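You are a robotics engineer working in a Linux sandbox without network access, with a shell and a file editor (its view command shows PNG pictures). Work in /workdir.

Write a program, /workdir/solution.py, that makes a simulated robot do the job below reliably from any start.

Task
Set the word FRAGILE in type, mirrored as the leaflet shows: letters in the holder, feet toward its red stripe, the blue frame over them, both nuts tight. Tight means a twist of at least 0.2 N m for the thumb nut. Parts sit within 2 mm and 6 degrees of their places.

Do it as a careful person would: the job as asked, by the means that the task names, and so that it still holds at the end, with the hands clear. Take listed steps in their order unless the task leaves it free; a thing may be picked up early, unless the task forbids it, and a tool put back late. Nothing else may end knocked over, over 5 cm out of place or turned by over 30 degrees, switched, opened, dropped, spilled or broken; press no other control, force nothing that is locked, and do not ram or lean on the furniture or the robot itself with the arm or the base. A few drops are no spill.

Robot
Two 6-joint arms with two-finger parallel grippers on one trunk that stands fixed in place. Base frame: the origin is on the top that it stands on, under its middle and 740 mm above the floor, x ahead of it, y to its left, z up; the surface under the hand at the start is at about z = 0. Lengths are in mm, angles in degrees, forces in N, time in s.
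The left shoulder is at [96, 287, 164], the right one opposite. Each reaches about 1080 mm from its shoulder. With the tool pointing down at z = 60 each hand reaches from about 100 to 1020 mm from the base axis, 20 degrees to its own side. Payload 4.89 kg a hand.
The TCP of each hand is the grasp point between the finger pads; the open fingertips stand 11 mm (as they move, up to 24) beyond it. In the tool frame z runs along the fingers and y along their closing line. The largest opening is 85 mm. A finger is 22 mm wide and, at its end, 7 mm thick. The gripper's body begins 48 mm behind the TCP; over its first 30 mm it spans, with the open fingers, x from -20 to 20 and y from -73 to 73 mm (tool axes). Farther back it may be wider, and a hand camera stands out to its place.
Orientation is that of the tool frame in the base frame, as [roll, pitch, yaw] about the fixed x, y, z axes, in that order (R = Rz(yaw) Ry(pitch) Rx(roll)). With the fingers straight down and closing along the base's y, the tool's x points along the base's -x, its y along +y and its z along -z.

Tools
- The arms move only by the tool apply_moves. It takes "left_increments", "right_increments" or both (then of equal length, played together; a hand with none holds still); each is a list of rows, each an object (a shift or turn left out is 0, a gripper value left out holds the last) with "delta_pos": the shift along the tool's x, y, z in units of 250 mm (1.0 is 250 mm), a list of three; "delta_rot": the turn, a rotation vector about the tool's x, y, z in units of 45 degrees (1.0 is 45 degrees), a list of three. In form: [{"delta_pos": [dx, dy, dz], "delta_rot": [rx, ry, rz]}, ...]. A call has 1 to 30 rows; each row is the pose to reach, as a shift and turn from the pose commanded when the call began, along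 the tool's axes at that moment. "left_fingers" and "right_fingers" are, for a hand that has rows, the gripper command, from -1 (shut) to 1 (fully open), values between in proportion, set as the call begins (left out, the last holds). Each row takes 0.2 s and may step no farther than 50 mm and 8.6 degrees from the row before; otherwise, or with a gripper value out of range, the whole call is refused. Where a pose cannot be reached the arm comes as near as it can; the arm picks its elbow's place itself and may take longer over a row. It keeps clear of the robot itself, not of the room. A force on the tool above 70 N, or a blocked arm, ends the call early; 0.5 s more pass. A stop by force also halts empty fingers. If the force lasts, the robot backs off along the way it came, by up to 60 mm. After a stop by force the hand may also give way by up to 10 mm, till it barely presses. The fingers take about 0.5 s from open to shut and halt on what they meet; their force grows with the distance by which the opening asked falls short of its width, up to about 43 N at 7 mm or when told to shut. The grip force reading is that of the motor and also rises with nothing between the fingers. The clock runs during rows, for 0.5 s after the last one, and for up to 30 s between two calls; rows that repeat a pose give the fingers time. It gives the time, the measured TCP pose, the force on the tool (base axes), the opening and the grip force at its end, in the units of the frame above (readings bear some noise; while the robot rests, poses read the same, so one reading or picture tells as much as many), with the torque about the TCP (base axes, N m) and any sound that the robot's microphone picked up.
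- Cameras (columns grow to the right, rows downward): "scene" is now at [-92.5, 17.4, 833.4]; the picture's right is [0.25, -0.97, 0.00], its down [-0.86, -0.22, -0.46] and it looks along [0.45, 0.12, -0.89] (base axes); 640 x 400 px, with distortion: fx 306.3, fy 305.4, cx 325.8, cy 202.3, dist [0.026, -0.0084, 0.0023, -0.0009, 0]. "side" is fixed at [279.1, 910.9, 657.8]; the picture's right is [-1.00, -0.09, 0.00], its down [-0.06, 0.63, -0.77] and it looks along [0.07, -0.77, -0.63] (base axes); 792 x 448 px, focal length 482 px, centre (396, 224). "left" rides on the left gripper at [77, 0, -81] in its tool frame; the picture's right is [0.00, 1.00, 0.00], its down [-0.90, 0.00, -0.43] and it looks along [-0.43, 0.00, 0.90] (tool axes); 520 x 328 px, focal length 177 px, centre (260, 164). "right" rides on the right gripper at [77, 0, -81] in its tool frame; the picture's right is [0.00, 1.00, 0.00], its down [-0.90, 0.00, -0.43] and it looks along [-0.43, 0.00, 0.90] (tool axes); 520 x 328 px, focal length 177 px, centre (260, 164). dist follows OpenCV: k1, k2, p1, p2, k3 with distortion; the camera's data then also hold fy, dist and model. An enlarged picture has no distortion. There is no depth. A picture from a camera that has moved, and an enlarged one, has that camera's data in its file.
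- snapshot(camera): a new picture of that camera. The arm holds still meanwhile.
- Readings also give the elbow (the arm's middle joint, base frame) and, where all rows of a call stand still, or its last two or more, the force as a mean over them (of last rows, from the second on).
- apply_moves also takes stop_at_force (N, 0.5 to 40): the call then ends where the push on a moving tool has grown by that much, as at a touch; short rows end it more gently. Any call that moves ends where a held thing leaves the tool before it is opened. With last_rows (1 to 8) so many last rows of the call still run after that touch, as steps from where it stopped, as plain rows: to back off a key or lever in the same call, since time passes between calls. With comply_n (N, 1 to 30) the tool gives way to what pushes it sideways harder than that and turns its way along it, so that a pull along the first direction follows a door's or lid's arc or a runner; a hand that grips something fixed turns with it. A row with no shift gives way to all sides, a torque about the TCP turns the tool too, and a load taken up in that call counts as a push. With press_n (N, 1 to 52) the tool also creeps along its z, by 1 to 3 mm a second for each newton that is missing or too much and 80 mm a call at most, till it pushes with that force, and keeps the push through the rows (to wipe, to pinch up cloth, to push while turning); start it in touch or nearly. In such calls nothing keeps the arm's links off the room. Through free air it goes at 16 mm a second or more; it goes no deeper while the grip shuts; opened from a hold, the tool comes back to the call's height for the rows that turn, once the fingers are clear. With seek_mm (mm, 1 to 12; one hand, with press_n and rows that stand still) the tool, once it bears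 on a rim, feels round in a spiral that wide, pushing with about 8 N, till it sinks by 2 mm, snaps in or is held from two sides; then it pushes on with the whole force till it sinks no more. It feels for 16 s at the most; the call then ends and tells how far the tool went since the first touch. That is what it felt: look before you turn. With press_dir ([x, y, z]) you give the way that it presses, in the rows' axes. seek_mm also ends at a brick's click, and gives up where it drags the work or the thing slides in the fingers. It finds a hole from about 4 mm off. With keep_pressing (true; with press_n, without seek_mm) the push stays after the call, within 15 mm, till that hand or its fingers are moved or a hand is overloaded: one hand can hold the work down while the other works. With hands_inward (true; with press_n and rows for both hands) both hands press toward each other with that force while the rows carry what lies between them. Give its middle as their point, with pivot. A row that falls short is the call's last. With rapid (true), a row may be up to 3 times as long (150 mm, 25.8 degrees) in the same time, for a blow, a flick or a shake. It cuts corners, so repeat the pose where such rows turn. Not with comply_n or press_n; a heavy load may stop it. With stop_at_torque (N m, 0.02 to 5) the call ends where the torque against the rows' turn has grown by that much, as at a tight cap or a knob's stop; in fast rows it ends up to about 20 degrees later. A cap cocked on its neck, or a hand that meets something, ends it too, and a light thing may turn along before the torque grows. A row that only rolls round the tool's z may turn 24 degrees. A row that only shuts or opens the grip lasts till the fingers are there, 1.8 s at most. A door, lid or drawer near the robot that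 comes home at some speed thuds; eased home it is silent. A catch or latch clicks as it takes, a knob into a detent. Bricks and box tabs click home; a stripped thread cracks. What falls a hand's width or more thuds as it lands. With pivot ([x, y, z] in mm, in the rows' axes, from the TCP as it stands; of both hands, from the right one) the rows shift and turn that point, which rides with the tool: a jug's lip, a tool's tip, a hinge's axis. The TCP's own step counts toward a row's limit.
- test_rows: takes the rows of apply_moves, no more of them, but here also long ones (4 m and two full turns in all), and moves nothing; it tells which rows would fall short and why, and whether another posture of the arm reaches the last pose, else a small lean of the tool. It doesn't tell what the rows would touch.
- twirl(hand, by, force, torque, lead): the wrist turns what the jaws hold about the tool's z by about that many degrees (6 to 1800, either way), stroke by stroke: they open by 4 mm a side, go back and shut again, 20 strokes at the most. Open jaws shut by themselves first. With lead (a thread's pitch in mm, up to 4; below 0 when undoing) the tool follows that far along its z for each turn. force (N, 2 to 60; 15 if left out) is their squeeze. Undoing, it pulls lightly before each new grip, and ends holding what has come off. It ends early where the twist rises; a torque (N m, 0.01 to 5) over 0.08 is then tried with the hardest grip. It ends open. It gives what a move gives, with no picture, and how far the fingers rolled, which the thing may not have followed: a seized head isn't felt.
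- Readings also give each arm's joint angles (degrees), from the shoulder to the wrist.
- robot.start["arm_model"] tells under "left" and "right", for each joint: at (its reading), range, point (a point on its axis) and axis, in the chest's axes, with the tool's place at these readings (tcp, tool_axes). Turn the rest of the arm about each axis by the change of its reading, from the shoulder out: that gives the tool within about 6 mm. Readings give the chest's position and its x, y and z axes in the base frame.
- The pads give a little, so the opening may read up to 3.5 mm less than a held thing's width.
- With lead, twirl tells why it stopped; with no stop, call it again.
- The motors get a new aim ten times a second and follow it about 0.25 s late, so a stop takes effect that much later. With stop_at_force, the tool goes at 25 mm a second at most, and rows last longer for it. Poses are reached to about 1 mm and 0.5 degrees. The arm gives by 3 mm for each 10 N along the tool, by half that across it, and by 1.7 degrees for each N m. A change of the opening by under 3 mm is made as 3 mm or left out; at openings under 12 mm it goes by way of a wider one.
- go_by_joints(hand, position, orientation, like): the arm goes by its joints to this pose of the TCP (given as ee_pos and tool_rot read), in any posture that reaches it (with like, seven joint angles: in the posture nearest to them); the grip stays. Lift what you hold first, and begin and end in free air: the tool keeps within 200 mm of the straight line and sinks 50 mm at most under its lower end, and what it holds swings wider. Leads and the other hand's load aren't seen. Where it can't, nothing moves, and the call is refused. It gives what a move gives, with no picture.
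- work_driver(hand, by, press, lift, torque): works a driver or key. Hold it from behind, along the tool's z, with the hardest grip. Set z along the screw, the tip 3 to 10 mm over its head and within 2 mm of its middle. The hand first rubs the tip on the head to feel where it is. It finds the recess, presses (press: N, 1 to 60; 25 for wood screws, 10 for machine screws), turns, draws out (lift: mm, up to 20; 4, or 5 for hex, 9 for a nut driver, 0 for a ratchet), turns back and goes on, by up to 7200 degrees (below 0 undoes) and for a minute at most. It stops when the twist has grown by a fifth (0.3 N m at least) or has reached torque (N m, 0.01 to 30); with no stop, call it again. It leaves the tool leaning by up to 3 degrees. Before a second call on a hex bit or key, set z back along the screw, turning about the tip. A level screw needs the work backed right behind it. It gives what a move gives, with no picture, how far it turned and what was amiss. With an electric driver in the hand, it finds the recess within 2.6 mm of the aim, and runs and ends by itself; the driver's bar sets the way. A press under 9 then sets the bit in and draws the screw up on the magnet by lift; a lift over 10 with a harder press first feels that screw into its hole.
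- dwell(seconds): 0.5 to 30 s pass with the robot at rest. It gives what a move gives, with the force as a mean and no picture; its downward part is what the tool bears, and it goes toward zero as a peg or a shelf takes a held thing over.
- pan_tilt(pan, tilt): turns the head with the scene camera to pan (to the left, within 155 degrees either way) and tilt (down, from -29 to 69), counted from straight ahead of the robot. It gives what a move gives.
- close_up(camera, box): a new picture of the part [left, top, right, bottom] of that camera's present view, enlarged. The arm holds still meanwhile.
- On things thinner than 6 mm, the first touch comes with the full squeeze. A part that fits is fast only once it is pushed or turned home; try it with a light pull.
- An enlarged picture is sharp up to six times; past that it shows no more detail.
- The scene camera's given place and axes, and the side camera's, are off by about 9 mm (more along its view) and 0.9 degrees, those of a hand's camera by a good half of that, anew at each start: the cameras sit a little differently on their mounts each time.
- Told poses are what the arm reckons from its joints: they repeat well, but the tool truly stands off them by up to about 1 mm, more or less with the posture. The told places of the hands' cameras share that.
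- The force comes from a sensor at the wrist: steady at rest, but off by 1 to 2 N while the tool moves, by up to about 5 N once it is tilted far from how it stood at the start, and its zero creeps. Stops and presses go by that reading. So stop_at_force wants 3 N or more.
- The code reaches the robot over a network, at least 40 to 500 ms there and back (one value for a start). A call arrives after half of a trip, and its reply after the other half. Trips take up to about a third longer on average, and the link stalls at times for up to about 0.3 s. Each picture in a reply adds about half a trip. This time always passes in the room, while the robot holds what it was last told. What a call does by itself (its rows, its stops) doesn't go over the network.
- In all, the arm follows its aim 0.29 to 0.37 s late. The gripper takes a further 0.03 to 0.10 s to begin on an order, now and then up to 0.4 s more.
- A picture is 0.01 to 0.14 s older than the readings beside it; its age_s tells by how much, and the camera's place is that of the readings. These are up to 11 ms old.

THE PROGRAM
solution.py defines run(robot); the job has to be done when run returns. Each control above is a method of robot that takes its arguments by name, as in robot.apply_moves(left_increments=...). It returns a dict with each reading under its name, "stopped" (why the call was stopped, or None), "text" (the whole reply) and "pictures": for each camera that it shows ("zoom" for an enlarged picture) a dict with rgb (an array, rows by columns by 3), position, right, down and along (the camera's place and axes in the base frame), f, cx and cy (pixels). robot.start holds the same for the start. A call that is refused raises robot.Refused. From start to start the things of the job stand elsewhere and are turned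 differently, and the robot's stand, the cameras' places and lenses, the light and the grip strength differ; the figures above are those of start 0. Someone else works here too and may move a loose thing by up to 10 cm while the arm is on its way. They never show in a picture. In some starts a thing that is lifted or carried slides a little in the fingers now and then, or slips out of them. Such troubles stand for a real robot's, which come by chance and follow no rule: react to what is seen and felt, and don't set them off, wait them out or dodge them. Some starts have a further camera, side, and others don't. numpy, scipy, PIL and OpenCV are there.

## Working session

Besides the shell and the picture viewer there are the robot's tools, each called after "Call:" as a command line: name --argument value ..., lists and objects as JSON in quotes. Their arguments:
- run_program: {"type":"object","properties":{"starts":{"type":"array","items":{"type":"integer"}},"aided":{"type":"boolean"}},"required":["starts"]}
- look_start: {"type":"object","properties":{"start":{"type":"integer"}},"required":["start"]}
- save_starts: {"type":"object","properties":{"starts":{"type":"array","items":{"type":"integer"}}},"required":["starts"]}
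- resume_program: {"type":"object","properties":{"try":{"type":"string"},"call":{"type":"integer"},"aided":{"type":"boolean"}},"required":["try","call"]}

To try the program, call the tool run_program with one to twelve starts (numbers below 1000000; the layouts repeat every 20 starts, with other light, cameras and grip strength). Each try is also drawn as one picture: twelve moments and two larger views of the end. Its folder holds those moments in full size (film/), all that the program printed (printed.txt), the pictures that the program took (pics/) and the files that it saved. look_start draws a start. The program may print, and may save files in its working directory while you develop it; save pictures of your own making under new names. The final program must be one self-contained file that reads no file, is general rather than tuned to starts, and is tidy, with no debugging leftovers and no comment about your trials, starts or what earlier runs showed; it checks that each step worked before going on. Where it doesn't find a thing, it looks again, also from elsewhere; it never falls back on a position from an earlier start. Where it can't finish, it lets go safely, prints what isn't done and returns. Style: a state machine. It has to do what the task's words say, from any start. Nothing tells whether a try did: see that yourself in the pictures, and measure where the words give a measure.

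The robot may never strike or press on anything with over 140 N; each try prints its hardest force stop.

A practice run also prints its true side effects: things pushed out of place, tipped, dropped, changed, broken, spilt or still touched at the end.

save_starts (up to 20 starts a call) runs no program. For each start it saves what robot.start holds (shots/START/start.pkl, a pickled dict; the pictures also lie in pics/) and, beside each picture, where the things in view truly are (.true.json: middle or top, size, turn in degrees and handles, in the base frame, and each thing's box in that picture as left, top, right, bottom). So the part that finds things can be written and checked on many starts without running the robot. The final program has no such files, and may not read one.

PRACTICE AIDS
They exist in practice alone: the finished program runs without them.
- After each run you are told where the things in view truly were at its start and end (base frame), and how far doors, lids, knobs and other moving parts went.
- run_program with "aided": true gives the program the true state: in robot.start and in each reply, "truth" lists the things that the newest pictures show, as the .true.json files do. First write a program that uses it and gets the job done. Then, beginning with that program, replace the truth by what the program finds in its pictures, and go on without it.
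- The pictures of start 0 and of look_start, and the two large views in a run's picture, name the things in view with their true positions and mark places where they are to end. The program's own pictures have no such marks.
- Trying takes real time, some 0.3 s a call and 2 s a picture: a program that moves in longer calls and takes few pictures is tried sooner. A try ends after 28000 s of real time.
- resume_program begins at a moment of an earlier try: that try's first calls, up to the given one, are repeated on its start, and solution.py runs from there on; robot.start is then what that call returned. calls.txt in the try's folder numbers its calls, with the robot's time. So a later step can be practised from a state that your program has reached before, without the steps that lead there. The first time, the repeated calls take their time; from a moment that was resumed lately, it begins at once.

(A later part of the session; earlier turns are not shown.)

```bash
cd /workdir/dev; cat parts/32_match.py parts/33_recognise.py parts/34_overview.py
```

```text
# ---------------------------------------------------------------- matching shapes to pictures

LEVEL = (5, 5, 0.01, 0.01, 0.01, 3)    # the spread of something that lies flat on the table
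FIXED = (0.001,) * 6


def edge_offsets(view, points, steps, reach):
    """For edge points in the base frame: the picture's normals, the nearest good edge along them and its strength."""
    pixels = view.pixels(points)
    along = unit(view.pixels(points + 0.05 * steps) - pixels)
    normals = along[:, ::-1] * (1, -1)
    scale = view.focal / moved(inv(view.pose), points)[:, 2]
    span = np.maximum(reach * scale, 1.5)
    offsets = np.arange(-np.ceil(span.max()) - 1, np.ceil(span.max()) + 1.1, 0.5)
    line = pixels[:, None] + normals[:, None] * offsets[:, None] - 0.5
    profile = sum(cv2.remap(view.tones, (line + side * along[:, None]).astype(np.float32), None, cv2.INTER_LINEAR,
                            borderMode=cv2.BORDER_REPLICATE) for side in (-1.5, 0, 1.5)) / 3
    slope = length(np.exp(profile[:, 2:]) - np.exp(profile[:, :-2]))
    before, here, after = slope[:, :-2], slope[:, 1:-1], slope[:, 2:]
    peaks = offsets[2:-2] + 0.25 * np.clip((before - after) / np.minimum(before - 2 * here + after, -1e-6), -1, 1)
    contrast = length(profile[:, 3:-1] - profile[:, 1:-3])
    strength = contrast ** 2 / (contrast ** 2 + 0.05 ** 2) * (here > before) * (here >= after)
    merit = strength * contrast ** 0.25 * np.exp(-0.5 * (peaks / (0.6 * span[:, None])) ** 2)
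    rows, best = np.arange(len(points)), merit.argmax(1)
    offset = peaks[rows, best]
    return normals, pixels + normals * offset[:, None], offset / scale, strength[rows, best] * (np.abs(offset) < span)


@dataclass(eq=False)
class Fit:
    pose: np.ndarray
    share: float       # of the edges that should show, the share that does
    evidence: float    # the length of edges that show, less a charge for those that don't


def fit(shape, pose, views, spread, reaches=(2.5, 1.5, 1.0, 0.7), basis=np.eye(4), camera=None, screens=()):
    """Moves a shape onto the edges in the views.

    `spread` is how far it may be off along and about the axes of `basis`. A camera, if given, is corrected as well.
    """
    pivot = np.array(basis)
    pivot[:3, 3] = moved(pose, shape.middle)
    start, state = pose, np.zeros(12)
    mounted = untwist(camera.error) if camera else np.zeros(6)
    stiffness = 1 / np.r_[spread, camera.spread if camera else [1e-4] * 6] ** 2
    state[6:], outlines = mounted, []
    for count, reach in enumerate(reaches):
        if count % 2 == 0:
            outlines = [(view, *shape.outline(pose, view, screens)) for view in views]
            outlines = [outline for outline in outlines if len(outline[1]) > 3]
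        if not outlines:
            return Fit(pose, 0.0, 0.0)
        slopes, misses, weights = [], [], []
        for view, points, steps, weight in outlines:
            points, eye = moved(pose, points), view.pose
            normals, _, offset, strength = edge_offsets(view, points, steps @ pose[:3, :3].T, reach)
            seen = moved(inv(eye), points)
            push = np.c_[normals, -(normals * seen[:, :2]).sum(1) / seen[:, 2]]
            local = push @ eye[:3, :3].T @ pivot[:3, :3]
            arm = (points - moved(pose, shape.middle)) @ pivot[:3, :3]
            slopes.append(np.c_[local, np.radians(np.cross(arm, local)), -push, -np.radians(np.cross(seen, push))])
            misses.append(offset)
            weights.append(weight * strength)
        slopes, misses, weights = np.vstack(slopes), np.concatenate(misses), np.concatenate(weights)
        step = np.zeros(12)
        for tolerance in (0.8, 0.5, 0.3, 0.3):
            trust = 2 * weights / (1 + ((misses - slopes @ step) / (tolerance * reach)) ** 2)
            step = np.linalg.solve(slopes.T * trust @ slopes + np.diag(stiffness),
                                   slopes.T * trust @ misses - stiffness * state)
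        state += step
        pose = pivot @ twist(state[:6]) @ inv(pivot) @ start
        if camera:
            camera.error = twist(state[6:])
    shown = (weights * np.exp(-0.5 * ((misses - slopes @ step) / 0.45) ** 2)).sum()
    expected = sum(outline[3].sum() for outline in outlines)
    return Fit(pose, shown / expected, (shown - 0.35 * expected) / len(outlines))


class Patch:
    """A view laid onto a level square, with maps of how clearly edges run there in each of twelve directions."""

    def __init__(self, view, centre, half, scale):
        self.view, self.centre, self.half, self.scale = view, centre, half, scale
        span = np.arange(-half, half, 1 / scale)
        points = grid(span, span) + centre
        self.tones = view.sample(points)
        dx, dy = np.gradient(cv2.GaussianBlur(self.tones, (0, 0), 0.8), axis=(0, 1))
        total = (dx * dx + dy * dy).sum(2)
        facing = ((dx * dx - dy * dy) + 2j * dx * dy).sum(2) / (total + 1e-9)
        clear = total / (total + 0.06 ** 2) * (view.margin(points) > 2)
        maps = [clear * np.maximum(-(facing * np.exp(-2j * np.pi * k / 12)).real, 0) ** 3 for k in range(12)]
        self.maps = [edges - 0.6 * cv2.blur(edges, (15, 15)) - 0.08 for edges in maps]

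    def cells(self, points):
        return ((self.view.onto(points, self.centre[2]) - self.centre)[:, :2] + self.half) * self.scale

    def slide(self, shape, poses, reach, screens=()):
        """Slides a shape over the patch from each of the poses; gives the poses reached, the best first."""
        side = int(reach * self.scale)
        maps = np.pad(np.array(self.maps, np.float32), ((0, 0), (side, side), (side, side)))
        windows = np.lib.stride_tricks.sliding_window_view(maps, (2 * side + 1,) * 2, (1, 2))
        results = []
        for pose in poses:
            points, steps, weights = shape.outline(pose, self.view, screens)
            cells = self.cells(moved(pose, points))
            along = self.cells(moved(pose, points + steps)) - cells
            ways = np.round(np.arctan2(along[:, 1], along[:, 0]) * 12 / np.pi).astype(int) % 12
            i, j = np.clip(np.round(cells).astype(int), 0, len(self.tones) - 1).T
            scores = np.tensordot(weights.astype(np.float32), windows[ways, i, j], 1)
            best = np.array(np.unravel_index(scores.argmax(), scores.shape))
            results.append((scores.max(), shift(*(best - side) / self.scale) @ pose))
        return [pose for _, pose in sorted(results, key=lambda result: -result[0])]


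def locate(shape, pose, view, reach, turns=(0,), spread=(4, 4, 1, 0.3, 0.3, 2), screens=()):
    """Finds a long shape in one view within reach of a pose."""
    patch = Patch(view, moved(pose, shape.middle), 160 + reach, 1.2)
    for radius, ways in ((reach, turns), (4, (-1, -0.5, 0, 0.5, 1))):
        pose = patch.slide(shape, [pose @ turn(Z, way) for way in ways], radius, screens)[0]
    return fit(shape, pose, [view], spread, (2, 1.5, 1, 0.7), screens=screens)


def calibrate(view, opening):
    """Finds how a hand camera truly sits from where it sees the finger pads; gives the share that matched."""
    camera, pads = view.camera, finger_pads(opening)
    view.told, view.screens, camera.error = camera.mount, [], np.eye(4)
    poses = [shift(z=z) @ turn(Z, roll) for z in range(-30, 31, 2) for roll in (-1, 0, 1)]
    results = []
    for pose in Patch(view, pads.middle, 100, 2).slide(pads, poses, 28)[:30]:
        camera.error = inv(pose @ camera.mount) @ camera.mount
        found = fit(pads, np.eye(4), [view], FIXED, (2.5, 2, 1.5, 1.5, 1, 1, 0.7, 0.5), camera=camera)
        results.append((found.share, camera.error))
    share, camera.error = max(results, key=lambda result: result[0])
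    return share


def stripe_redness(pose, views):
    """How red the holder's side toward -y is, or None if no view shows that side."""
    points = moved(pose, grid(range(-80, 81, 8), [0]) + [0, -27, 6])
    tones = []
    for view in views:
        showing = (view.margin(points) > 3) & (unit(view.eye - points) @ -pose[:3, 1] > 0.12)
        tones += list(view.sample(points)[showing])
    return np.median(np.array(tones) @ [1, -1, 0]) if len(tones) > 3 else None


# ---------------------------------------------------------------- telling the small parts

LOOSE, FLAT = (4, 4, 2.5, 5, 5, 5), (4, 4, 0.6, 0.2, 0.2, 5)
INK = (1, 0, -0.7)
FACE_POINTS = grid(np.arange(-9, 9.1, 0.5), np.arange(-11, 11.1, 0.5), PLATE_TOP)


@dataclass(eq=False)
class Sighting:
    kind: str    # a key of SHAPES; 'letter' is one whose face can't be read
    pose: np.ndarray
    share: float
    evidence: float
    inspected: bool = False    # by a hand camera

    @property
    def middle(self):
        return moved(self.pose, SHAPES[self.kind].middle)


def resting(shape, pose, spot):
    """A shape in this attitude with its middle over a spot and its lowest corner level with it."""
    return shift(*(spot - moved(pose, shape.middle))[:2], spot[2] - moved(pose, shape.corners)[:, 2].min()) @ pose


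def tilted(pose, pivot, most, step):
    """The pose, and the poses that come of tilting it every way about a point."""
    span = np.arange(-most, most + 1, step)
    return [shift(*pivot) @ twist(np.r_[0, 0, 0, x, y, 0]) @ shift(*-pivot) @ pose
            for x in span for y in span if np.hypot(x, y) <= most + 0.3 * step]


def lustre(tones):
    """High on the bronze of a letter's face, low on its black stroke."""
    return np.float32(tones @ INK)


def face_matches(view, spot, reach):
    """Letters standing near a spot whose faces match the view, as (score, name, pose), the best first."""
    scale, half, height, matches = 1.25, 24, 34.5, {}
    span = np.arange(-reach - half / scale, reach + half / scale, 1 / scale)
    for yaw in range(0, 360, 10):
        place = shift(*spot) @ turn(Z, yaw)
        seen = lustre(view.sample(moved(place, grid(span, span, height))))
        sight = moved(inv(place), view.eye) - height * Z

        def drawn(outlines, bottom, top):
            canvas = np.zeros((8 * half + 4,) * 2, np.float32)
            for outline in outlines:
                spots = np.vstack([outline + (height - z) * sight[:2] / sight[2] for z in (bottom, top)])
                cv2.fillConvexPoly(canvas, cv2.convexHull(np.int32(4 * (spots[:, ::-1] * scale + half) + 2)), 1)
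            return cv2.resize(canvas, (2 * half + 1,) * 2, interpolation=cv2.INTER_AREA)

        body = np.maximum(drawn([oblong(-9, 9, -11, 11)], 20, PLATE_TOP), drawn([oblong(-8, 8, -10, 10)], 34, 36))
        mean, square = (cv2.matchTemplate(power, body, cv2.TM_CCORR) / body.sum() for power in (seen, seen * seen))
        deviation = np.sqrt(np.maximum(square - mean * mean, 0.005))
        for name, strokes in GLYPHS.items():
            face = drawn(strokes, PLATE_TOP, LETTER_HEIGHT)
            darker = mean - cv2.matchTemplate(seen, face, cv2.TM_CCORR) / face.sum()
            scores = darker / deviation / np.sqrt(body.sum() / face.sum() - 1)
            i, j = np.unravel_index(scores.argmax(), scores.shape)
            if scores[i, j] > matches.get((name, yaw // 90), (-1,))[0]:
                matches[name, yaw // 90] = float(scores[i, j]), name, place @ shift(span[i + half], span[j + half])
    return sorted(matches.values(), key=lambda match: -match[0])


def read_face(pose, view):
    """The letter on the face of a piece of type as (score, lead over the next best, name, pose), or None."""
    eye, points = moved(inv(pose), view.eye), FACE_POINTS.reshape(-1, 3)
    if angle(unit(eye - PLATE_TOP * Z), Z) > 62 or view.shows(moved(pose, points)).mean() < 0.95:
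        return None
    seen = lustre(view.sample(moved(pose, FACE_POINTS))).ravel()
    readings = []
    for name, way in itertools.product(GLYPHS, (0, 180)):
        if name != 'I' or not way:
            stuff = SHAPES[name].strike(moved(turn(Z, way), eye), moved(turn(Z, way), points))[1]
            face = cv2.GaussianBlur(np.float32(stuff != BLACK).reshape(FACE_POINTS.shape[:2]), (0, 0), 1)
            readings.append((np.corrcoef(face.ravel(), seen)[0, 1], name, pose @ turn(Z, way)))
    (score, name, pose), (second, _, _) = sorted(readings, key=lambda reading: -reading[0])[:2]
    return score, score - second, name, pose


def tint(sighting, view):
    """Warmth and yellowness of the metal of a part, as the view shows it."""
    shape, eye = SHAPES[sighting.kind], moved(inv(sighting.pose), view.eye)
    points = shape.middle + 0.8 * (shape.points - shape.middle)
    points = moved(sighting.pose, points[shape.strike(eye, points)[1] != BLACK])
    red, green, blue = view.sample(points[None])[0].T
    return np.median(red - blue), np.percentile(green - blue, 30)


def flattened(shape, pose, eye):
    """Poses in which a part would rest flat on the table or a board and look much the same from the eye."""
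    up = max((side * axis for axis in pose[:3, :3].T for side in (-1, 1)), key=lambda axis: axis[2])
    if angle(up, Z) > 28:
        return []
    corners = moved(pose, shape.corners)
    top = moved(pose, shape.middle) + up * np.ptp(corners @ up) / 2
    pose = shift(*top) @ turn(unit(cross(up, Z)), angle(up, Z)) @ shift(*-top) @ pose
    lowest = moved(pose, shape.corners)[:, 2].min()
    return [shift(*(eye - top) * (height - lowest) / (eye - top)[2]) @ pose
            for height in (0, BOARD_HEIGHT) if abs(height - lowest) < 12]


def examine(kind, pose, views):
    """Fits a part to the views, taking it to rest flat unless it fits clearly better at a tilt."""
    shape, reaches = SHAPES[kind], (2, 1.5, 1, 0.7)
    free = fit(shape, pose, views, LOOSE, reaches)
    free.evidence = 0.92 * free.evidence - 3
    fits = [free] + [fit(shape, flat, views, FLAT, reaches) for flat in flattened(shape, free.pose, views[-1].eye)]
    best = max(fits, key=lambda found: found.evidence)
    return Sighting(kind, best.pose, best.share, best.evidence)


def best_of(sightings, count=1):
    return sorted(filter(None, sightings), key=lambda sighting: -sighting.evidence)[:count]


def retilted(sighting, patch, pivot):
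    """The best fit of a part among all tilts about one of its points."""
    poses = patch.slide(SHAPES[sighting.kind], tilted(sighting.pose, moved(sighting.pose, pivot), 20, 5), 2)
    return best_of([sighting] + [examine(sighting.kind, pose, [patch.view]) for pose in poses[:2]])[0]


def named(sighting, view):
    """A sighting of a letter under the name that its face bears, or None if that can't be read."""
    score, lead, name, pose = read_face(sighting.pose, view) or (0, 0, None, None)
    if score < 0.75 or lead < 0.04:
        return None
    return sighting if name == sighting.kind and gap(pose, sighting.pose)[1] < 90 else examine(name, pose, [view])


def recognise(view, spot, reach, taken=()):
    """The letter or nut that rests within reach of a spot and apart from the places taken, or None."""
    patch = Patch(view, spot + 17 * Z, reach + 40, 2)

    def tried(guesses):
        sightings = [examine(kind, pose, [view]) for kind, pose in guesses]
        return [found for found in sightings if all(length((found.middle - place)[:2]) > 17 for place in taken)]

    def lying(kind, attitudes, count):
        poses = [resting(SHAPES[kind], attitude, spot) for attitude in attitudes]
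        return tried((kind, pose) for pose in patch.slide(SHAPES[kind], poses, reach)[:count])

    standing = tried((name, pose) for score, name, pose in face_matches(view, spot, reach)[:8] if score > 0.5)
    letters = best_of(named(retilted(found, patch, LETTER_HEIGHT * Z), view) for found in best_of(standing))
    if letters and letters[0].share > 0.62:
        return letters[0]
    attitudes = [turn(Z, 15), turn(X, 180), *tilted(np.eye(4), np.zeros(3), 45, 15)]
    nuts = lying('nut', attitudes + [turn(level(way), 90) for way in range(0, 360, 15)], 5)
    for found in best_of(nuts, len(nuts)):
        least_share = 0.6 if tint(found, view)[1] > 0.6 else 0.8    # glare can take the yellow out of a nut
        if found.evidence > 15 and found.share > least_share:
            return found
    fallen = [found for attitude in (turn(Y, 90), turn(Y, 74), turn(Y, 106), turn(X, 101), turn(X, 180))
              for found in lying('letter', [turn(Z, yaw) @ attitude for yaw in range(0, 360, 10)], 3)]
    fallen = [retilted(found, patch, SHAPES['letter'].middle) for found in best_of(fallen, 2) if found.share > 0.45]
    letters += [named(found, view) or found for found in fallen if tint(found, view)[0] > 0.28]
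    return next((found for found in best_of(letters) if found.share > 0.6 and found.evidence > 45), None)


def fit_part(kind, pose, views, spread, basis=np.eye(4)):
    """Fits a part; the frame goes by its colour first, so that it doesn't catch on the edges of other things."""
    if kind != 'frame':
        return fit(SHAPES[kind], pose, views, spread, basis=basis)
    pose = fit(SHAPES[kind], pose, [view.bluish() for view in views], spread, (5, 4, 3, 2, 1.5, 1.5), basis).pose
    return fit(SHAPES[kind], pose, views, spread, (1.3, 1, 0.7, 0.7), basis)


def best_fit(fits):
    return max(fits, key=lambda found: found.share)


def find_frame(pose, view, reach):
    """The frame within reach of a pose: lying much as expected, or else at any height and tilt."""
    shape, spread = SHAPES['frame'], (5, 5, 6, 4, 4, 2)
    patch = Patch(view.bluish(), moved(pose, shape.middle), 160 + reach, 1.2)
    near = patch.slide(shape, [pose @ turn(Z, way) for way in range(-8, 9, 2)], reach)[0]
    found = best_fit(fit_part('frame', near, [view], each) for each in (spread, (2, 2, 0.7, 1, 0.3, 1)))
    if found.share > 0.65:
        return found
    guesses = [levelled(pose) @ twist(np.r_[0, 0, height, roll, pitch, 0])
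               for height in range(4, 60, 13) for roll in range(-60, 61, 15) for pitch in (-16, -8, 0, 8, 16)]
    fits = [found] + [fit_part('frame', guess, [view], spread) for guess in patch.slide(shape, guesses, 25)[:14]]
    return fit_part('frame', best_of(fits)[0].pose, [view], spread)


def refit(part, views, reach):
    """A part looked for anew within reach of its pose in the last view and fitted to all of them, or None."""
    shape, view = SHAPES[part.kind], views[-1]
    if part.kind == 'frame':
        pose = find_frame(part.pose, view, reach).pose
    else:
        pose = Patch(view, part.middle, reach + 40, 2).slide(shape, [part.pose], reach)[0]
        pose = examine(part.kind, pose, views).pose
    lowest = moved(pose, shape.corners)[:, 2].min()
    rise = BOARD_HEIGHT * (lowest > BOARD_HEIGHT / 2) - lowest
    if abs(rise) < 2.5 or lowest < 0:
        pose = shift(*(view.eye - part.middle) * rise / (view.eye - part.middle)[2]) @ pose
    found = fit(shape, pose, [view], (2, 2, 0.01, 0.01, 0.01, 1), (1.5, 1, 0.7))
    return replace(part, pose=found.pose, share=found.share, evidence=found.evidence) if found.share > 0.45 else None


def in_fingers(kind, grip, view):
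    """Fits a part that was taken with this grip, though it may since have slid down or swung between the pads."""
    shape, tool = SHAPES[kind], view.tool
    drops = {'frame': (0, 4), 'nut': range(0, 9, 2)}.get(kind, range(0, 19, 2))
    firm, slack = (1.5, 0.25, 1.5, 0.4, 0.4, 0.4), (3, 0.4, 3, 0.5, 3, 0.5)
    slid = best_fit(fit_part(kind, shift(z=-drop) @ tool @ inv(grip), [view], firm, tool) for drop in drops)
    if slid.share > (0.65 if kind == 'frame' else 0.84):
        return slid
    swings = [shift(z=-drop) @ tool @ shift(z=18) @ turn(Y, way) @ shift(z=-18) @ inv(grip)
              for drop in drops[::2] for way in (0, *np.outer((3, 7, *range(12, 85, 8)), (-1, 1)).flat)]
    patch = Patch(view, moved(slid.pose, shape.middle), np.ptp(shape.corners) / 2 + 40, 2)
    swung = best_fit(fit_part(kind, pose, [view], slack, tool) for pose in patch.slide(shape, swings, 12)[:6])
    return swung if swung.share > slid.share + 0.06 else slid


# ---------------------------------------------------------------- the table from above

class Overview:
    """Views laid side by side onto the table top, sorted by colour."""
    STEP = 2.0
    POINTS = grid(np.arange(-40, 720, STEP), np.arange(-560, 680, STEP))

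    def __init__(self, views):
        self.views = views
        margins = np.array([view.margin(self.POINTS[::4, ::4]) for view in views]).repeat(4, 1).repeat(4, 2)
        self.source, seen = margins.argmax(0), margins.max(0) > 8
        tones = np.zeros(self.POINTS.shape, np.float32)
        for k, view in enumerate(views):
            own = self.source == k
            for box in ndimage.find_objects(own.astype(int)):
                tones[box][own[box]] = view.sample(self.POINTS[box])[own[box]]
        red, green, blue = np.moveaxis(cv2.GaussianBlur(tones, (0, 0), 0.8), 2, 0)
        table = seen & (red - green < np.percentile((red - green)[seen], 45))
        warmth, yellow = (tint - np.median(tint[table]) for tint in (red - green, green - blue))
        self.blue = seen & (yellow < -0.33) & (warmth < 0.05)
        self.warm = seen & (warmth > 0.1) & (warmth + yellow > 0.22)
        self.pale = seen & (warmth > 0.08) & ~self.warm
        self.table = seen & (np.abs(warmth) <= 0.08) & (np.abs(yellow) < 0.15)
        shade = cv2.morphologyEx(np.where(seen, blue, 0), cv2.MORPH_BLACKHAT, self.disc(64))
        self.spots = np.minimum(shade, 1.2) * cv2.dilate(np.uint8(self.warm), self.disc(10))

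    def disc(self, width):
        return cv2.getStructuringElement(cv2.MORPH_ELLIPSE, (int(width / self.STEP) | 1,) * 2)

    def opened(self, mask, width):
        return cv2.morphologyEx(np.uint8(mask), cv2.MORPH_OPEN, np.ones((int(width / self.STEP) | 1,) * 2)) > 0

    def cell(self, points):
        cells = np.round((np.asarray(points)[..., :2] - self.POINTS[0, 0, :2]) / self.STEP).astype(int)
        return tuple(np.moveaxis(np.clip(cells, 0, np.array(self.source.shape) - 1), -1, 0))

    def view_of(self, point):
        return self.views[self.source[self.cell(point)]]

    def covered(self, corners, grow):
        """The part of the table that a convex thing hides."""
        feet = self.view_of(corners.mean(0)).onto(corners, 0)
        hull = cv2.convexHull(np.int32((feet[:, :2] - self.POINTS[0, 0, :2])[:, ::-1] / self.STEP))
        return cv2.dilate(cv2.fillConvexPoly(np.zeros(self.source.shape, np.uint8), hull, 1), self.disc(2 * grow)) > 0

    def candidates(self, hidden):
        """Places where a small part may lie, the likeliest first."""
        blots = cv2.morphologyEx(self.spots * ~hidden, cv2.MORPH_OPEN, self.disc(10))
        strength = cv2.GaussianBlur(blots, (0, 0), 9 / self.STEP)
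        peaks = (strength == cv2.dilate(strength, self.disc(24))) & (strength > 0.12)
        return self.POINTS[peaks][np.argsort(-strength[peaks])]

    def best_place(self, mask, boxes, yaws, height):
        """Where weighted boxes (weight, x0, x1, y0, y1) gather the most of a mask: the score and the pose."""
        step, side = 4.0, 380
        middle = self.POINTS.mean((0, 1))
        coarse = cv2.blur(np.float32(mask), (3, 3))
        best = -np.inf, None
        for yaw in yaws:
            corner = shift(*middle) @ turn(Z, yaw) @ shift(-step * side / 2, -step * side / 2)
            onto = np.c_[corner[:2, :2] * step, corner[:2, 3] - self.POINTS[0, 0, :2]][::-1, [1, 0, 2]] / self.STEP
            turned = cv2.warpAffine(coarse, onto, (side, side), flags=cv2.INTER_LINEAR | cv2.WARP_INVERSE_MAP)
            score = sum(weight * np.roll(cv2.blur(turned, (round((y1 - y0) / step) | 1, round((x1 - x0) / step) | 1)),
                                         (-round((x0 + x1) / 2 / step), -round((y0 + y1) / 2 / step)), (0, 1))
                        for weight, x0, x1, y0, y1 in boxes)
            if score.max() > best[0]:
                best = score.max(), corner @ shift(*step * np.array(np.unravel_index(score.argmax(), score.shape)))
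        score, pose = best
        pose[:2, 3] = self.view_of(pose[:3, 3]).onto(pose[:3, 3], height)[:2]
        return score, pose

    def bar(self, mask, half_length, half_width, height):
        """The place of a long thing that lies free."""
        boxes = [(1, -half_length, half_length, -half_width, half_width)]
        for s in (-1, 1):
            boxes.append((-0.35, -half_length, half_length, *sorted((s * (half_width + 6), s * (half_width + 26)))))
            boxes.append((-0.1, *sorted((s * (half_length + 2), s * (half_length + 18))), -half_width, half_width))
        return self.best_place(mask, boxes, range(0, 180, 3), height)

    def leaflet(self):
        """The middle of the leaflet's foot, with x pointing behind it."""
        boxes = [(1, 0, 40, -205, 205), (-0.8, -36, -4, -205, 205),
                 (-0.15, 0, 40, 225, 255), (-0.15, 0, 40, -255, -225)]
        return self.best_place(self.pale, boxes, range(-40, 41, 2), 0)
```

```bash
cd /workdir/dev; cat parts/40_bench.py parts/50_arm.py
```

```text
# ---------------------------------------------------------------- what lies where

NUTS, SPARES = ('first nut', 'second nut'), set(GLYPHS) - set(WORD)
STEPS = WORD, ['frame'], NUTS
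PLACES = {name: shift((3 - k) * PITCH, 0, FLOOR) for k, name in enumerate(WORD)}
PLACES['frame'] = shift(z=PAD_TOP)
PLACES.update({label: shift(s * STUD_PLACE, 0, FRAME_TOP) for label, s in zip(NUTS, (1, -1))})
SYMMETRY = {'I': (0, 180), 'frame': (0, 180), 'nut': range(0, 360, 30)}
LEAFLET = [(x, y, z) for x, z in ((0, 0), (173, 266)) for y in (-210, 210)]
HOLDER_SPREAD = (2.5, 2.5, 1, 0.2, 0.2, 1)


def kind_of(label):
    return label.split()[-1]


def seats(label):
    """The poses, in the holder's frame, in which a part is right in its place."""
    return [PLACES[label] @ turn(Z, way) for way in SYMMETRY.get(kind_of(label), (0,))]


class Bench:
    """What is known of the things on the table."""

    def __init__(self):
        self.holder = self.leaflet = self.risers = None
        self.assembly = SHAPES['holder']    # the holder with all that is fitted to it
        self.fitted = {}                    # poses in the holder's frame, by the labels of their places
        self.tight = set()
        self.loose = []
        self.unclear = []                   # spots where something may lie
        self.refuted = []                   # spots where a close look didn't bear out what was seen from afar
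        self.bare = self.boards = None      # spots of bare table, and of the boards on it

    @property
    def wanted(self):
        """The empty places of the step that is next."""
        steps = ([label for label in step if label not in self.fitted] for step in STEPS)
        return next(filter(None, steps), [])

    def labels(self, part):
        return [label for label in self.wanted if kind_of(label) == part.kind]

    def needs(self, part):
        if part.kind == 'letter':
            return set(self.wanted) & set(WORD) and SPARES <= {other.kind for other in self.loose}
        return self.labels(part)

    def record(self, label, pose):
        """Notes a part as fitted near this pose in the holder's frame, or with None as missing."""
        if pose is not None:
            play = (0, 0, 8 * (label not in self.tight)) if label in NUTS else (0.7, 0.7, 0)
            place = PLACES[label][:3, 3]
            pose = axes(pose[:3, 0], Z, np.clip(pose[:3, 3], place - np.multiply(play, (1, 1, 0)), place + play))
        self.fitted = {key: value for key, value in {**self.fitted, label: pose}.items() if value is not None}
        self.tight &= set(self.fitted)
        solids = [solid for key, value in self.fitted.items() for solid in SHAPES[kind_of(key)].placed(value)]
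        self.assembly = Shape(SHAPES['holder'].solids + solids, 3.0)

    def screens(self, but=None):
        return [(SHAPES[kind_of(label)], self.holder @ pose) for label, pose in self.fitted.items() if label != but]

    def small_parts(self):
        """The letters and nuts that are known, as shapes with their poses."""
        parts = self.screens() + [(SHAPES[part.kind], part.pose) for part in self.loose]
        return [(shape, pose) for shape, pose in parts if shape is not SHAPES['frame']]

    def taken(self, but=None):
        return [moved(pose, shape.middle) for shape, pose in self.small_parts() if but is None or pose is not but.pose]

    def replace(self, old, new):
        self.loose = [part for part in self.loose if part is not old] + ([new] if new else [])

    def ground(self, point):
        """About how high a part would rest there."""
        x, y, _ = np.abs(moved(inv(self.holder), point))
        return (FRAME_TOP if 'frame' in self.fitted else 17) if x < 140 and y < 30 else BOARD_HEIGHT / 2

    def on_holder(self, frame):
        """Whether the frame, in this pose, lies on the holder or against it."""
        x, y, _ = np.abs(moved(inv(self.holder) @ frame, SHAPES['frame'].points)).T
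        return ((x < 140) & (y < 30)).any()

    def on_risers(self):
        """The poses of the frame where it lay at first."""
        return [self.risers @ shift(z=RISER_HEIGHT) @ turn(Z, way) for way in (0, 180)]

    def on_boards(self, points):
        """Whether any of the points lies where a board is."""
        low = points[points[:, 2] < BOARD_HEIGHT + 0.5, None, :2]
        return (length(low - self.boards[:, :2]) < 4).any()

    def blocks(self, floor, without=None, assembly=True, doubt=6.0):
        """Everything on the table as blocks for a Room, over a floor of this height."""
        slope = self.leaflet @ turn(Y, -57) @ shift(160, 0, -100)
        blocks = [(shift(z=floor - 500), (3000, 3000, 500), 0),
                  (shift(-40, 0, 300), (20, 0, 500), 50),                    # the mast of the robot's head
                  (slope, (160, 210, 100), doubt),                           # the leaflet
                  (slope @ shift(y=860), (160, 250, 100), doubt + 15),       # that of the next bench
                  (self.leaflet @ shift(750), (500, 3000, 3000), doubt)]     # the wall behind them
        if self.risers is not None:
            blocks += [(self.risers @ shift(s * 93), (14, 34, RISER_HEIGHT), 0) for s in (-1, 1)]
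        if assembly and self.holder is not None:
            blocks += self.assembly.boxes(self.holder, 1)
        for part in self.loose:
            if part is not without:
                blocks += SHAPES[part.kind].boxes(part.pose, 1)
        return blocks

    def find_leaflet(self, overview):
        """Gives the part of the table that the leaflet hides."""
        score, self.leaflet = overview.leaflet()
        if score < 0.3:
            raise Setback("the leaflet wasn't found")
        return overview.covered(moved(self.leaflet, LEAFLET), 6)

    def sight_holder(self, overview):
        """The holder's pose as the overview shows it, perhaps end for end."""
        hidden = self.find_leaflet(overview)
        mask = overview.blue if 'frame' in self.fitted else overview.pale
        guesses = [levelled(overview.bar(mask & ~hidden, 140, 30, self.assembly.middle[2])[1])]
        guesses += [] if self.holder is None else [self.holder]
        return max((locate(self.assembly, guess, overview.view_of(guess[:3, 3]), 12, (-3, -1.5, 0, 1.5, 3),
                           (5, 5, 10, 0.01, 0.01, 2)) for guess in guesses), key=lambda found: found.share).pose

    def sight_frame(self, overview):
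        """The frame's pose as the overview shows it, taking it to lie as high as on its risers, or None."""
        score, pose = overview.bar(overview.blue & ~self.find_leaflet(overview), 136, 24, RISER_HEIGHT + 4)
        return shift(z=RISER_HEIGHT) @ pose if score > 0.15 else None

    def holder_near(self, pose, view, screens=()):
        return best_fit([fit(self.assembly, pose, [view], HOLDER_SPREAD, screens=screens),
                         locate(self.assembly, pose, view, 6, (-1, 0, 1), HOLDER_SPREAD, screens)])

    def holder_around(self, pose, view, screens=()):
        return locate(self.assembly, pose, view, 50, range(-6, 7, 2), HOLDER_SPREAD, screens)

    def find_holder(self, pose, view, screens=()):
        """The fit of the holder, with all that is fitted to it, to a close view, or None."""
        found = self.holder_near(pose, view, screens)
        if found.share < 0.6:
            wider = self.holder_around(pose, view, screens)
            found = wider if wider.share > found.share + 0.08 else found
        return found if found.share > 0.38 else None

    def agree_on_holder(self, pose, views):
        """A fit to each view, all of them at one place: the holder's slots also match when it is a slot off."""
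        guesses = [pose] + [levelled(self.holder_around(pose, view).pose) for view in views]
        return max(([self.holder_near(guess, view) for view in views] for guess in guesses),
                   key=lambda fits: sum(found.share for found in fits))

    def find_stud(self, label, holder, view, screens):
        """Where a nut's stud stands in a view. The frame has play on it and so is no good guide."""
        place = holder @ PLACES[label]
        place = shift(*view.onto(place[:3, 3], PLACES[label][2, 3])) @ levelled(shift(*-place[:3, 3]) @ place)
        found = fit(SHAPES['stud'], place, [view], (2, 2) + FIXED[2:], screens=screens)
        return found.pose if found.share > 0.55 else place

    def list_parts(self, overview):
        """Finds the loose parts, the spots that stay unclear and the bare table."""
        hidden, self.loose, self.unclear = self.find_leaflet(overview), [], []
        large = overview.covered(moved(self.holder, self.assembly.corners), 2)
        frame = None if 'frame' in self.fitted else self.sight_frame(overview)
        if frame is not None:
            self.loose.append(Sighting('frame', frame, 0, 0))
            self.risers = levelled(frame) if self.risers is None else self.risers
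            large |= overview.covered(moved(frame, SHAPES['frame'].corners), 3)
        self.collect(overview, hidden | large)
        if len(self.taken()) < len(GLYPHS) + len(NUTS):
            self.collect(overview, hidden)
        spots = grid(range(160, 600, 20), range(-300, 420, 20)).reshape(-1, 3)
        bare = ndimage.uniform_filter(np.float32(overview.table), int(64 / overview.STEP))
        self.bare = spots[bare[overview.cell(spots)] > 0.98]
        wood = overview.opened(overview.warm & ~self.hidden_by_parts(overview), 8)
        self.boards = overview.POINTS[::2, ::2][wood[::2, ::2]]

    def hidden_by_parts(self, overview):
        """The part of the table that the known letters and nuts hide."""
        return np.any([overview.covered(moved(pose, shape.corners), 3) for shape, pose in self.small_parts()], 0)

    def collect(self, overview, hidden):
        """Adds the small parts that the overview shows beside those known."""
        tried = list(self.unclear)
        while len(tried) < 40:
            for point in overview.candidates(hidden | self.hidden_by_parts(overview)):
                view = overview.view_of(point)
                spot = view.onto(point, self.ground(view.onto(point, 30)) + 17) - 17 * Z
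                behind, aside, _ = moved(inv(self.leaflet), spot)
                if all(length(spot - old) > 12 for old in tried) and (behind < 0 or abs(aside) > 215):
                    break
            else:
                return
            tried.append(spot)
            part = recognise(view, spot, 26, self.taken())
            if part and all(length(part.middle - old) > 12 for old in self.refuted):
                self.loose.append(part)
            else:
                self.unclear.append(spot)

    def seated(self, label, views, read=True):
        """The pose of a part in the holder's frame if the views show it in its place, else None.

        A letter's face must not read wrong; with `read` it has to be legible as well.
        """
        kind = kind_of(label)
        shape, place = SHAPES[kind], self.holder @ PLACES[label]
        starts = [place @ shift(z=z) @ turn(Z, way) for z in (0, 3, 6) for way in (0, 15)] if kind == 'nut' else [place]
        screens = self.screens(but=label) + [(SHAPES['holder'], self.holder)]
        spread = (1.5, 1.5, 1.2, 0.7, 0.7, 8 if kind == 'nut' else 2)
        found = best_fit(fit(shape, start, views, spread, screens=screens) for start in starts)
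        if kind in WORD:
            faces = filter(None, (read_face(found.pose, view) for view in views))
            score, _, name, facing = max(faces, key=lambda face: face[0], default=(0, 0, None, None))
            if (read or score > 0.7) and (name != kind or gap(facing, found.pose)[1] > 90):
                return None
        ends = shape.middle + np.outer((-1, 1), X) * (100 if kind == 'frame' else 0)
        offset = np.abs(moved(inv(place) @ found.pose, ends) - ends).max(0)
        placed = all(offset < (2, 2, {'nut': 8, 'frame': 4}.get(kind, 2.5))) and angle(found.pose[:3, 2], Z) < 5
        return inv(self.holder) @ found.pose if found.share > 0.47 and placed else None


# ---------------------------------------------------------------- the arms

UPPER_ARM, FOREARM, WRIST_LINK, WRIST_OFFSET, HAND_LENGTH = 425.0, 392.0, 100.0, 134.0, 242.0
OPEN = 85.0
SAFE_HEIGHT = 360.0
HEIGHTS = (0, 115, 150, 210, 290, SAFE_HEIGHT)    # at which the hand may travel
FINGER = ((0, 8, 7), (4, 11, 7), (9, 11, 9), (16, 12, 13), (26, 12, 16), (38, 14, 22), (50, 20, 34), (62, 20, 40))
HAND = [(0, y, -66, 24) for y in (-48, -24, 0, 24, 48)] + [(0, 0, z, 46) for z in (-105, -145, -190)] + [
    (82, 0, -96, 34), (-42, 0, -105, 28)]


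def hand_balls(opening):
    """The hand as balls (x, y, z, radius) in the tool frame."""
    fingers = [(x * wide, side * (opening / 2 + y * thick), finger_reach(opening) - back, 0)
               for back, wide, thick in FINGER for x in (-1, 0, 1) for y in (0, 0.5, 1) for side in (-1, 1)]
    return np.array(fingers + HAND, float)


class Room:
    """Obstacles as rounded boxes: (pose, half sizes, radius)."""

    def __init__(self, blocks):
        back = inv(np.array([pose for pose, _, _ in blocks]))
        self.turns, self.shifts = back[:, :3, :3], back[:, :3, 3:]
        self.halves = np.array([half for _, half, _ in blocks], float)[..., None]
        self.radii = np.array([radius for _, _, radius in blocks], float)[:, None]

    def clearance(self, balls):
        out = np.abs(self.turns @ balls[:, :3].T + self.shifts) - self.halves
        distance = np.sqrt((np.maximum(out, 0) ** 2).sum(1)) + np.minimum(out.max(1), 0)
        return (distance - self.radii - balls[:, 3]).min()


class Link:
    """The robot and its latest readings."""

    def __init__(self, robot):
        self.robot, self.reading = robot, robot.start

    def call(self, control, **arguments):
        self.reading = getattr(self.robot, control)(**arguments)
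        return self.reading['stopped']


class Arm:
    def __init__(self, link, name):
        self.link, self.name = link, name
        self.side = 1 if name == 'right' else -1
        start = link.robot.start
        self.shoulder = np.add(start['arm_model'][name]['point'][0], start['chest position'])
        self.aim = self.pose
        self.parking = self.tucked(-150 * self.side)
        self.camera = Camera(link.robot, name, lambda: self.pose, (5, 5, 5, 0.6, 0.6, 0.6))

    @property
    def pose(self):
        pose = shift(*self.link.reading[self.name + '_ee_pos'])
        pose[:3, :3] = Rotation.from_euler('xyz', self.link.reading[self.name + '_tool_rot'], degrees=True).as_matrix()
        return pose

    @property
    def opening(self):
        return self.link.reading[self.name + '_width']

    @property
    def force(self):
        return np.array(self.link.reading[self.name + '_wrist_force'])

    @property
    def parked(self):
        return gap(self.aim, self.parking)[0] < 20

    def plane(self, place, along):
        """The wrist's centre, the heading of the arm's plane and the direction of the wrist link in it."""
        wrist = place - HAND_LENGTH * along
        x, y, _ = wrist - self.shoulder
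        heading = np.degrees(np.arctan2(y, x) - self.side * np.arcsin(min(WRIST_OFFSET / np.hypot(x, y), 1)))
        return wrist, heading, unit(cross(along, level(heading + 90)))

    def roll(self, pose):
        """The angle of the last joint."""
        link = self.plane(pose[:3, 3], pose[:3, 2])[2]
        return np.degrees(np.arctan2(link @ pose[:3, 1], -link @ pose[:3, 0]))

    def rolled(self, place, along, roll):
        return axes(-self.plane(place, along)[2], along, place) @ turn(Z, roll)

    def tucked(self, heading):
        """A high pose near the arm's base, in which it can swing round freely."""
        place = self.shoulder + 380 * level(heading) + self.side * WRIST_OFFSET * level(heading + 90)
        return self.rolled(np.r_[place[:2], SAFE_HEIGHT], -Z, 0)

    def posture(self, pose):
        """The wrist's centre, heading, the forearm's end in the arm's plane and its distance from the shoulder."""
        wrist, heading, link = self.plane(pose[:3, 3], pose[:3, 2])
        end = wrist - WRIST_LINK * link - self.side * WRIST_OFFSET * level(heading + 90)
        return wrist, heading, end, length(end - self.shoulder)

    def strain(self, pose):
        """How awkward a pose is for this arm; infinite where it is out of reach."""
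        _, heading, end, stretch = self.posture(pose)
        lean, roll = angle(pose[:3, 2], -Z), abs(self.roll(pose))
        behind = (end - self.shoulder) @ level(heading) < 20
        if behind or not 162 < stretch < 800 or lean > 66 or roll > 169 or abs(heading) > 165:
            return np.inf
        return (lean / 30) ** 2 + max(0, 215 - stretch) / 25 + max(0, stretch - 740) / 30 + max(0, roll - 150) / 20

    def link_balls(self, pose):
        """Wrist and forearm, and the upper arm, as balls in the base frame."""
        wrist, heading, end, stretch = self.posture(pose)
        along, aside = (end - self.shoulder) / stretch, level(heading + 90)
        run = np.clip((stretch ** 2 + UPPER_ARM ** 2 - FOREARM ** 2) / (2 * stretch), 0, UPPER_ARM)
        elbow = self.shoulder + run * along + np.sqrt(UPPER_ARM ** 2 - run ** 2) * cross(along, aside)
        offset = self.side * WRIST_OFFSET * aside
        lower = np.vstack([wrist, end + offset, np.linspace(end, elbow, 7)])
        upper = np.linspace(self.shoulder, elbow, 7) + offset
        return np.c_[lower, np.full(9, 55)], np.c_[upper, np.full(7, 66)]

    def balls(self, pose, hand):
        return np.vstack([np.c_[moved(pose, hand[:, :3]), hand[:, 3]], self.link_balls(pose)[0]])

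    def path(self, start, end, arc=False, step=45.0):
        """Poses for rows from one pose to another, straight or round the arm's base, within the wrist's range."""
        rolls = self.roll(start), self.roll(end)
        polar = [np.log(complex(*(pose[:3, 3] - self.shoulder)[:2])) for pose in (start, end)]
        steady = gap(start, end)[1] < 20 and abs(rolls[1] - rolls[0]) < 90 and not arc
        rotation = untwist(inv(start) @ end) * [0, 0, 0, 1, 1, 1]

        def at(share):
            between = start + share * (end - start)
            place = between[:3, 3]
            if steady:
                return shift(*(place - start[:3, 3])) @ start @ twist(share * rotation)
            if arc:
                spot = np.exp(polar[0] + share * (polar[1] - polar[0]))
                place[:2] = self.shoulder[:2] + [spot.real, spot.imag]
            return self.rolled(place, unit(between[:3, 2]), rolls[0] + share * (rolls[1] - rolls[0]))

        shares = np.linspace(0, 1, 2 if steady else 17)
        samples = [at(share) for share in shares]
        rows = np.cumsum([0] + [max(*np.divide(gap(a, b), (step, 7.6)), 1e-6) for a, b in zip(samples, samples[1:])])
        count = int(np.ceil(rows[-1]))
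        return [at(share) for share in np.interp(np.arange(1, count + 1) / count * rows[-1], rows, shares)]

    def legs(self, corners, arcs=()):
        pairs = enumerate(zip(corners, corners[1:]))
        return [self.path(a, b, k in arcs) for k, (a, b) in pairs if max(gap(a, b)) > 0.01]

    def high_road(self, start, end, height=SAFE_HEIGHT):
        """Legs that rise, draw the hand in, swing it round and reach out again."""
        drawn_in = [self.tucked(self.side * min(self.side * self.posture(pose)[1], 30)) for pose in (start, end)]
        return self.legs([start, raised(start, height), *drawn_in, raised(end, height), end], [2])

    def routes(self, start, end, room, hand):
        """Clear ways between two poses as lists of legs: straight and curved, as low as may be, then the high road."""
        ends = [(pose[:3, 3], room.clearance(self.balls(pose, hand)) - 1) for pose in (start, end)]

        def clear(pose):
            margin = min(12, *(least + 0.1 * length(pose[:3, 3] - place) for place, least in ends))
            return room.clearance(self.balls(pose, hand)) >= margin

        def passable(legs):
            poses = [start] + sum(legs, [])
            halves = [shift(*(b - a)[:3, 3] / 2) @ a for a, b in zip(poses, poses[1:])]
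            return all(np.isfinite(self.strain(pose)) for pose in poses[3:]) and all(map(clear, poses + halves))

        bends = [[], [1]] if all(self.side * self.posture(pose)[1] > -100 for pose in (start, end)) else []
        for height in HEIGHTS:
            for arcs in list(bends):
                legs = self.legs([start, raised(start, height), raised(end, height), end], arcs)
                if passable(legs):
                    bends.remove(arcs)
                    yield legs
        yield from itertools.islice(filter(passable, (self.high_road(start, end, h) for h in HEIGHTS[2:])), 1)

    def rows(self, poses):
        rows, rotation = [], np.zeros(3)
        for pose in poses:
            step = untwist(inv(self.aim) @ pose)
            rotation = min((step[3:], step[3:] - 360 * unit(step[3:])), key=lambda way: length(way - rotation))
            rows.append({'delta_pos': (step[:3] / 250).tolist(), 'delta_rot': (rotation / 45).tolist()})
        return {self.name + '_increments': rows}

    def can_follow(self, legs):
        """Asks the robot whether it gets through these legs without meeting itself."""
        stride = sum(map(len, legs)) // (29 - len(legs)) + 1
        poses = [pose for leg in legs for pose in leg[::-stride][::-1]]
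        try:
            return not poses or 'every row is in reach' in self.link.robot.test_rows(**self.rows(poses))['text']
        except self.link.robot.Refused:
            return False

    def settle(self, aim):
        """Keeps track of the commanded pose, from which the rows count and which the readings only round."""
        step = untwist(inv(aim) @ self.pose)
        step[:3] *= 1 if length(step[:3]) > 1.3 else 0.3
        step[3:] *= 1 if length(step[3:]) > 0.8 else 0.3
        self.aim = aim @ twist(step)

    def play(self, poses, **options):
        """Plays the poses as rows; gives the reason if the robot stopped early."""
        for first in range(0, len(poses), 20):
            part = poses[first:first + 20]
            stopped = self.link.call('apply_moves', **self.rows(part), **options)
            self.settle(part[-1])
            if stopped or gap(self.pose, part[-1])[0] > 15:
                return stopped or 'it fell short'
        return None

    def follow(self, legs):
        for leg in legs:
            stopped = self.play(leg)
            if stopped:
                raise Setback(f'the {self.name} arm stopped: {stopped}')

    def go(self, pose, step=45.0):
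        self.follow([self.path(self.aim, pose, step=step)])

    def feel(self, pose, step, force):
        """Moves toward a pose till the hand meets something; tells whether it did."""
        return bool(self.play(self.path(self.aim, pose, step=step), stop_at_force=force))

    def set_fingers(self, opening):
        if abs(opening - self.opening) > 2:
            self.play([self.aim] * 3, **{self.name + '_fingers': opening / 42.5 - 1})

    def resting_torque(self, count):
        """The mean of so many readings of the torque about the vertical, once the hand has come to rest."""
        torques = []
        for _ in range(count + 1):
            self.link.call('dwell', seconds=0.5)
            torques.append(self.link.reading[self.name + '_moment'][2])
        return np.mean(torques[1:])

    def look(self, point, zoom):
        view = self.camera.look(point, zoom)
        view.screens = [(finger_screen(self.opening), view.tool)]
        return view

    def viewpoints(self, target, distance, side=None):
        """Poses from which the camera sees a target, the best first: from above, or from the side given."""
        options = []
        for yaw, lean, off_axis in itertools.product(range(0, 360, 15), (0, -20, 20), (15, 26, 40)):
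            pose = axes(level(yaw), -Z, (0, 0, 0)) @ turn(Y, lean)
            sight = pose[:3, :3] @ turn(Y, -off_axis)[:3, 2]
            pose[:3, 3] = target - distance * sight - moved(pose, self.camera.mount[:3, 3])
            cost = self.strain(pose) + abs(self.roll(pose) - self.roll(self.aim)) / 300 + abs(off_axis - 18) / 15
            options.append((cost + (0 if side is None else angle(-sight, side) / 8), pose))
        return sorted((option for option in options if np.isfinite(option[0])), key=lambda option: option[0])
```

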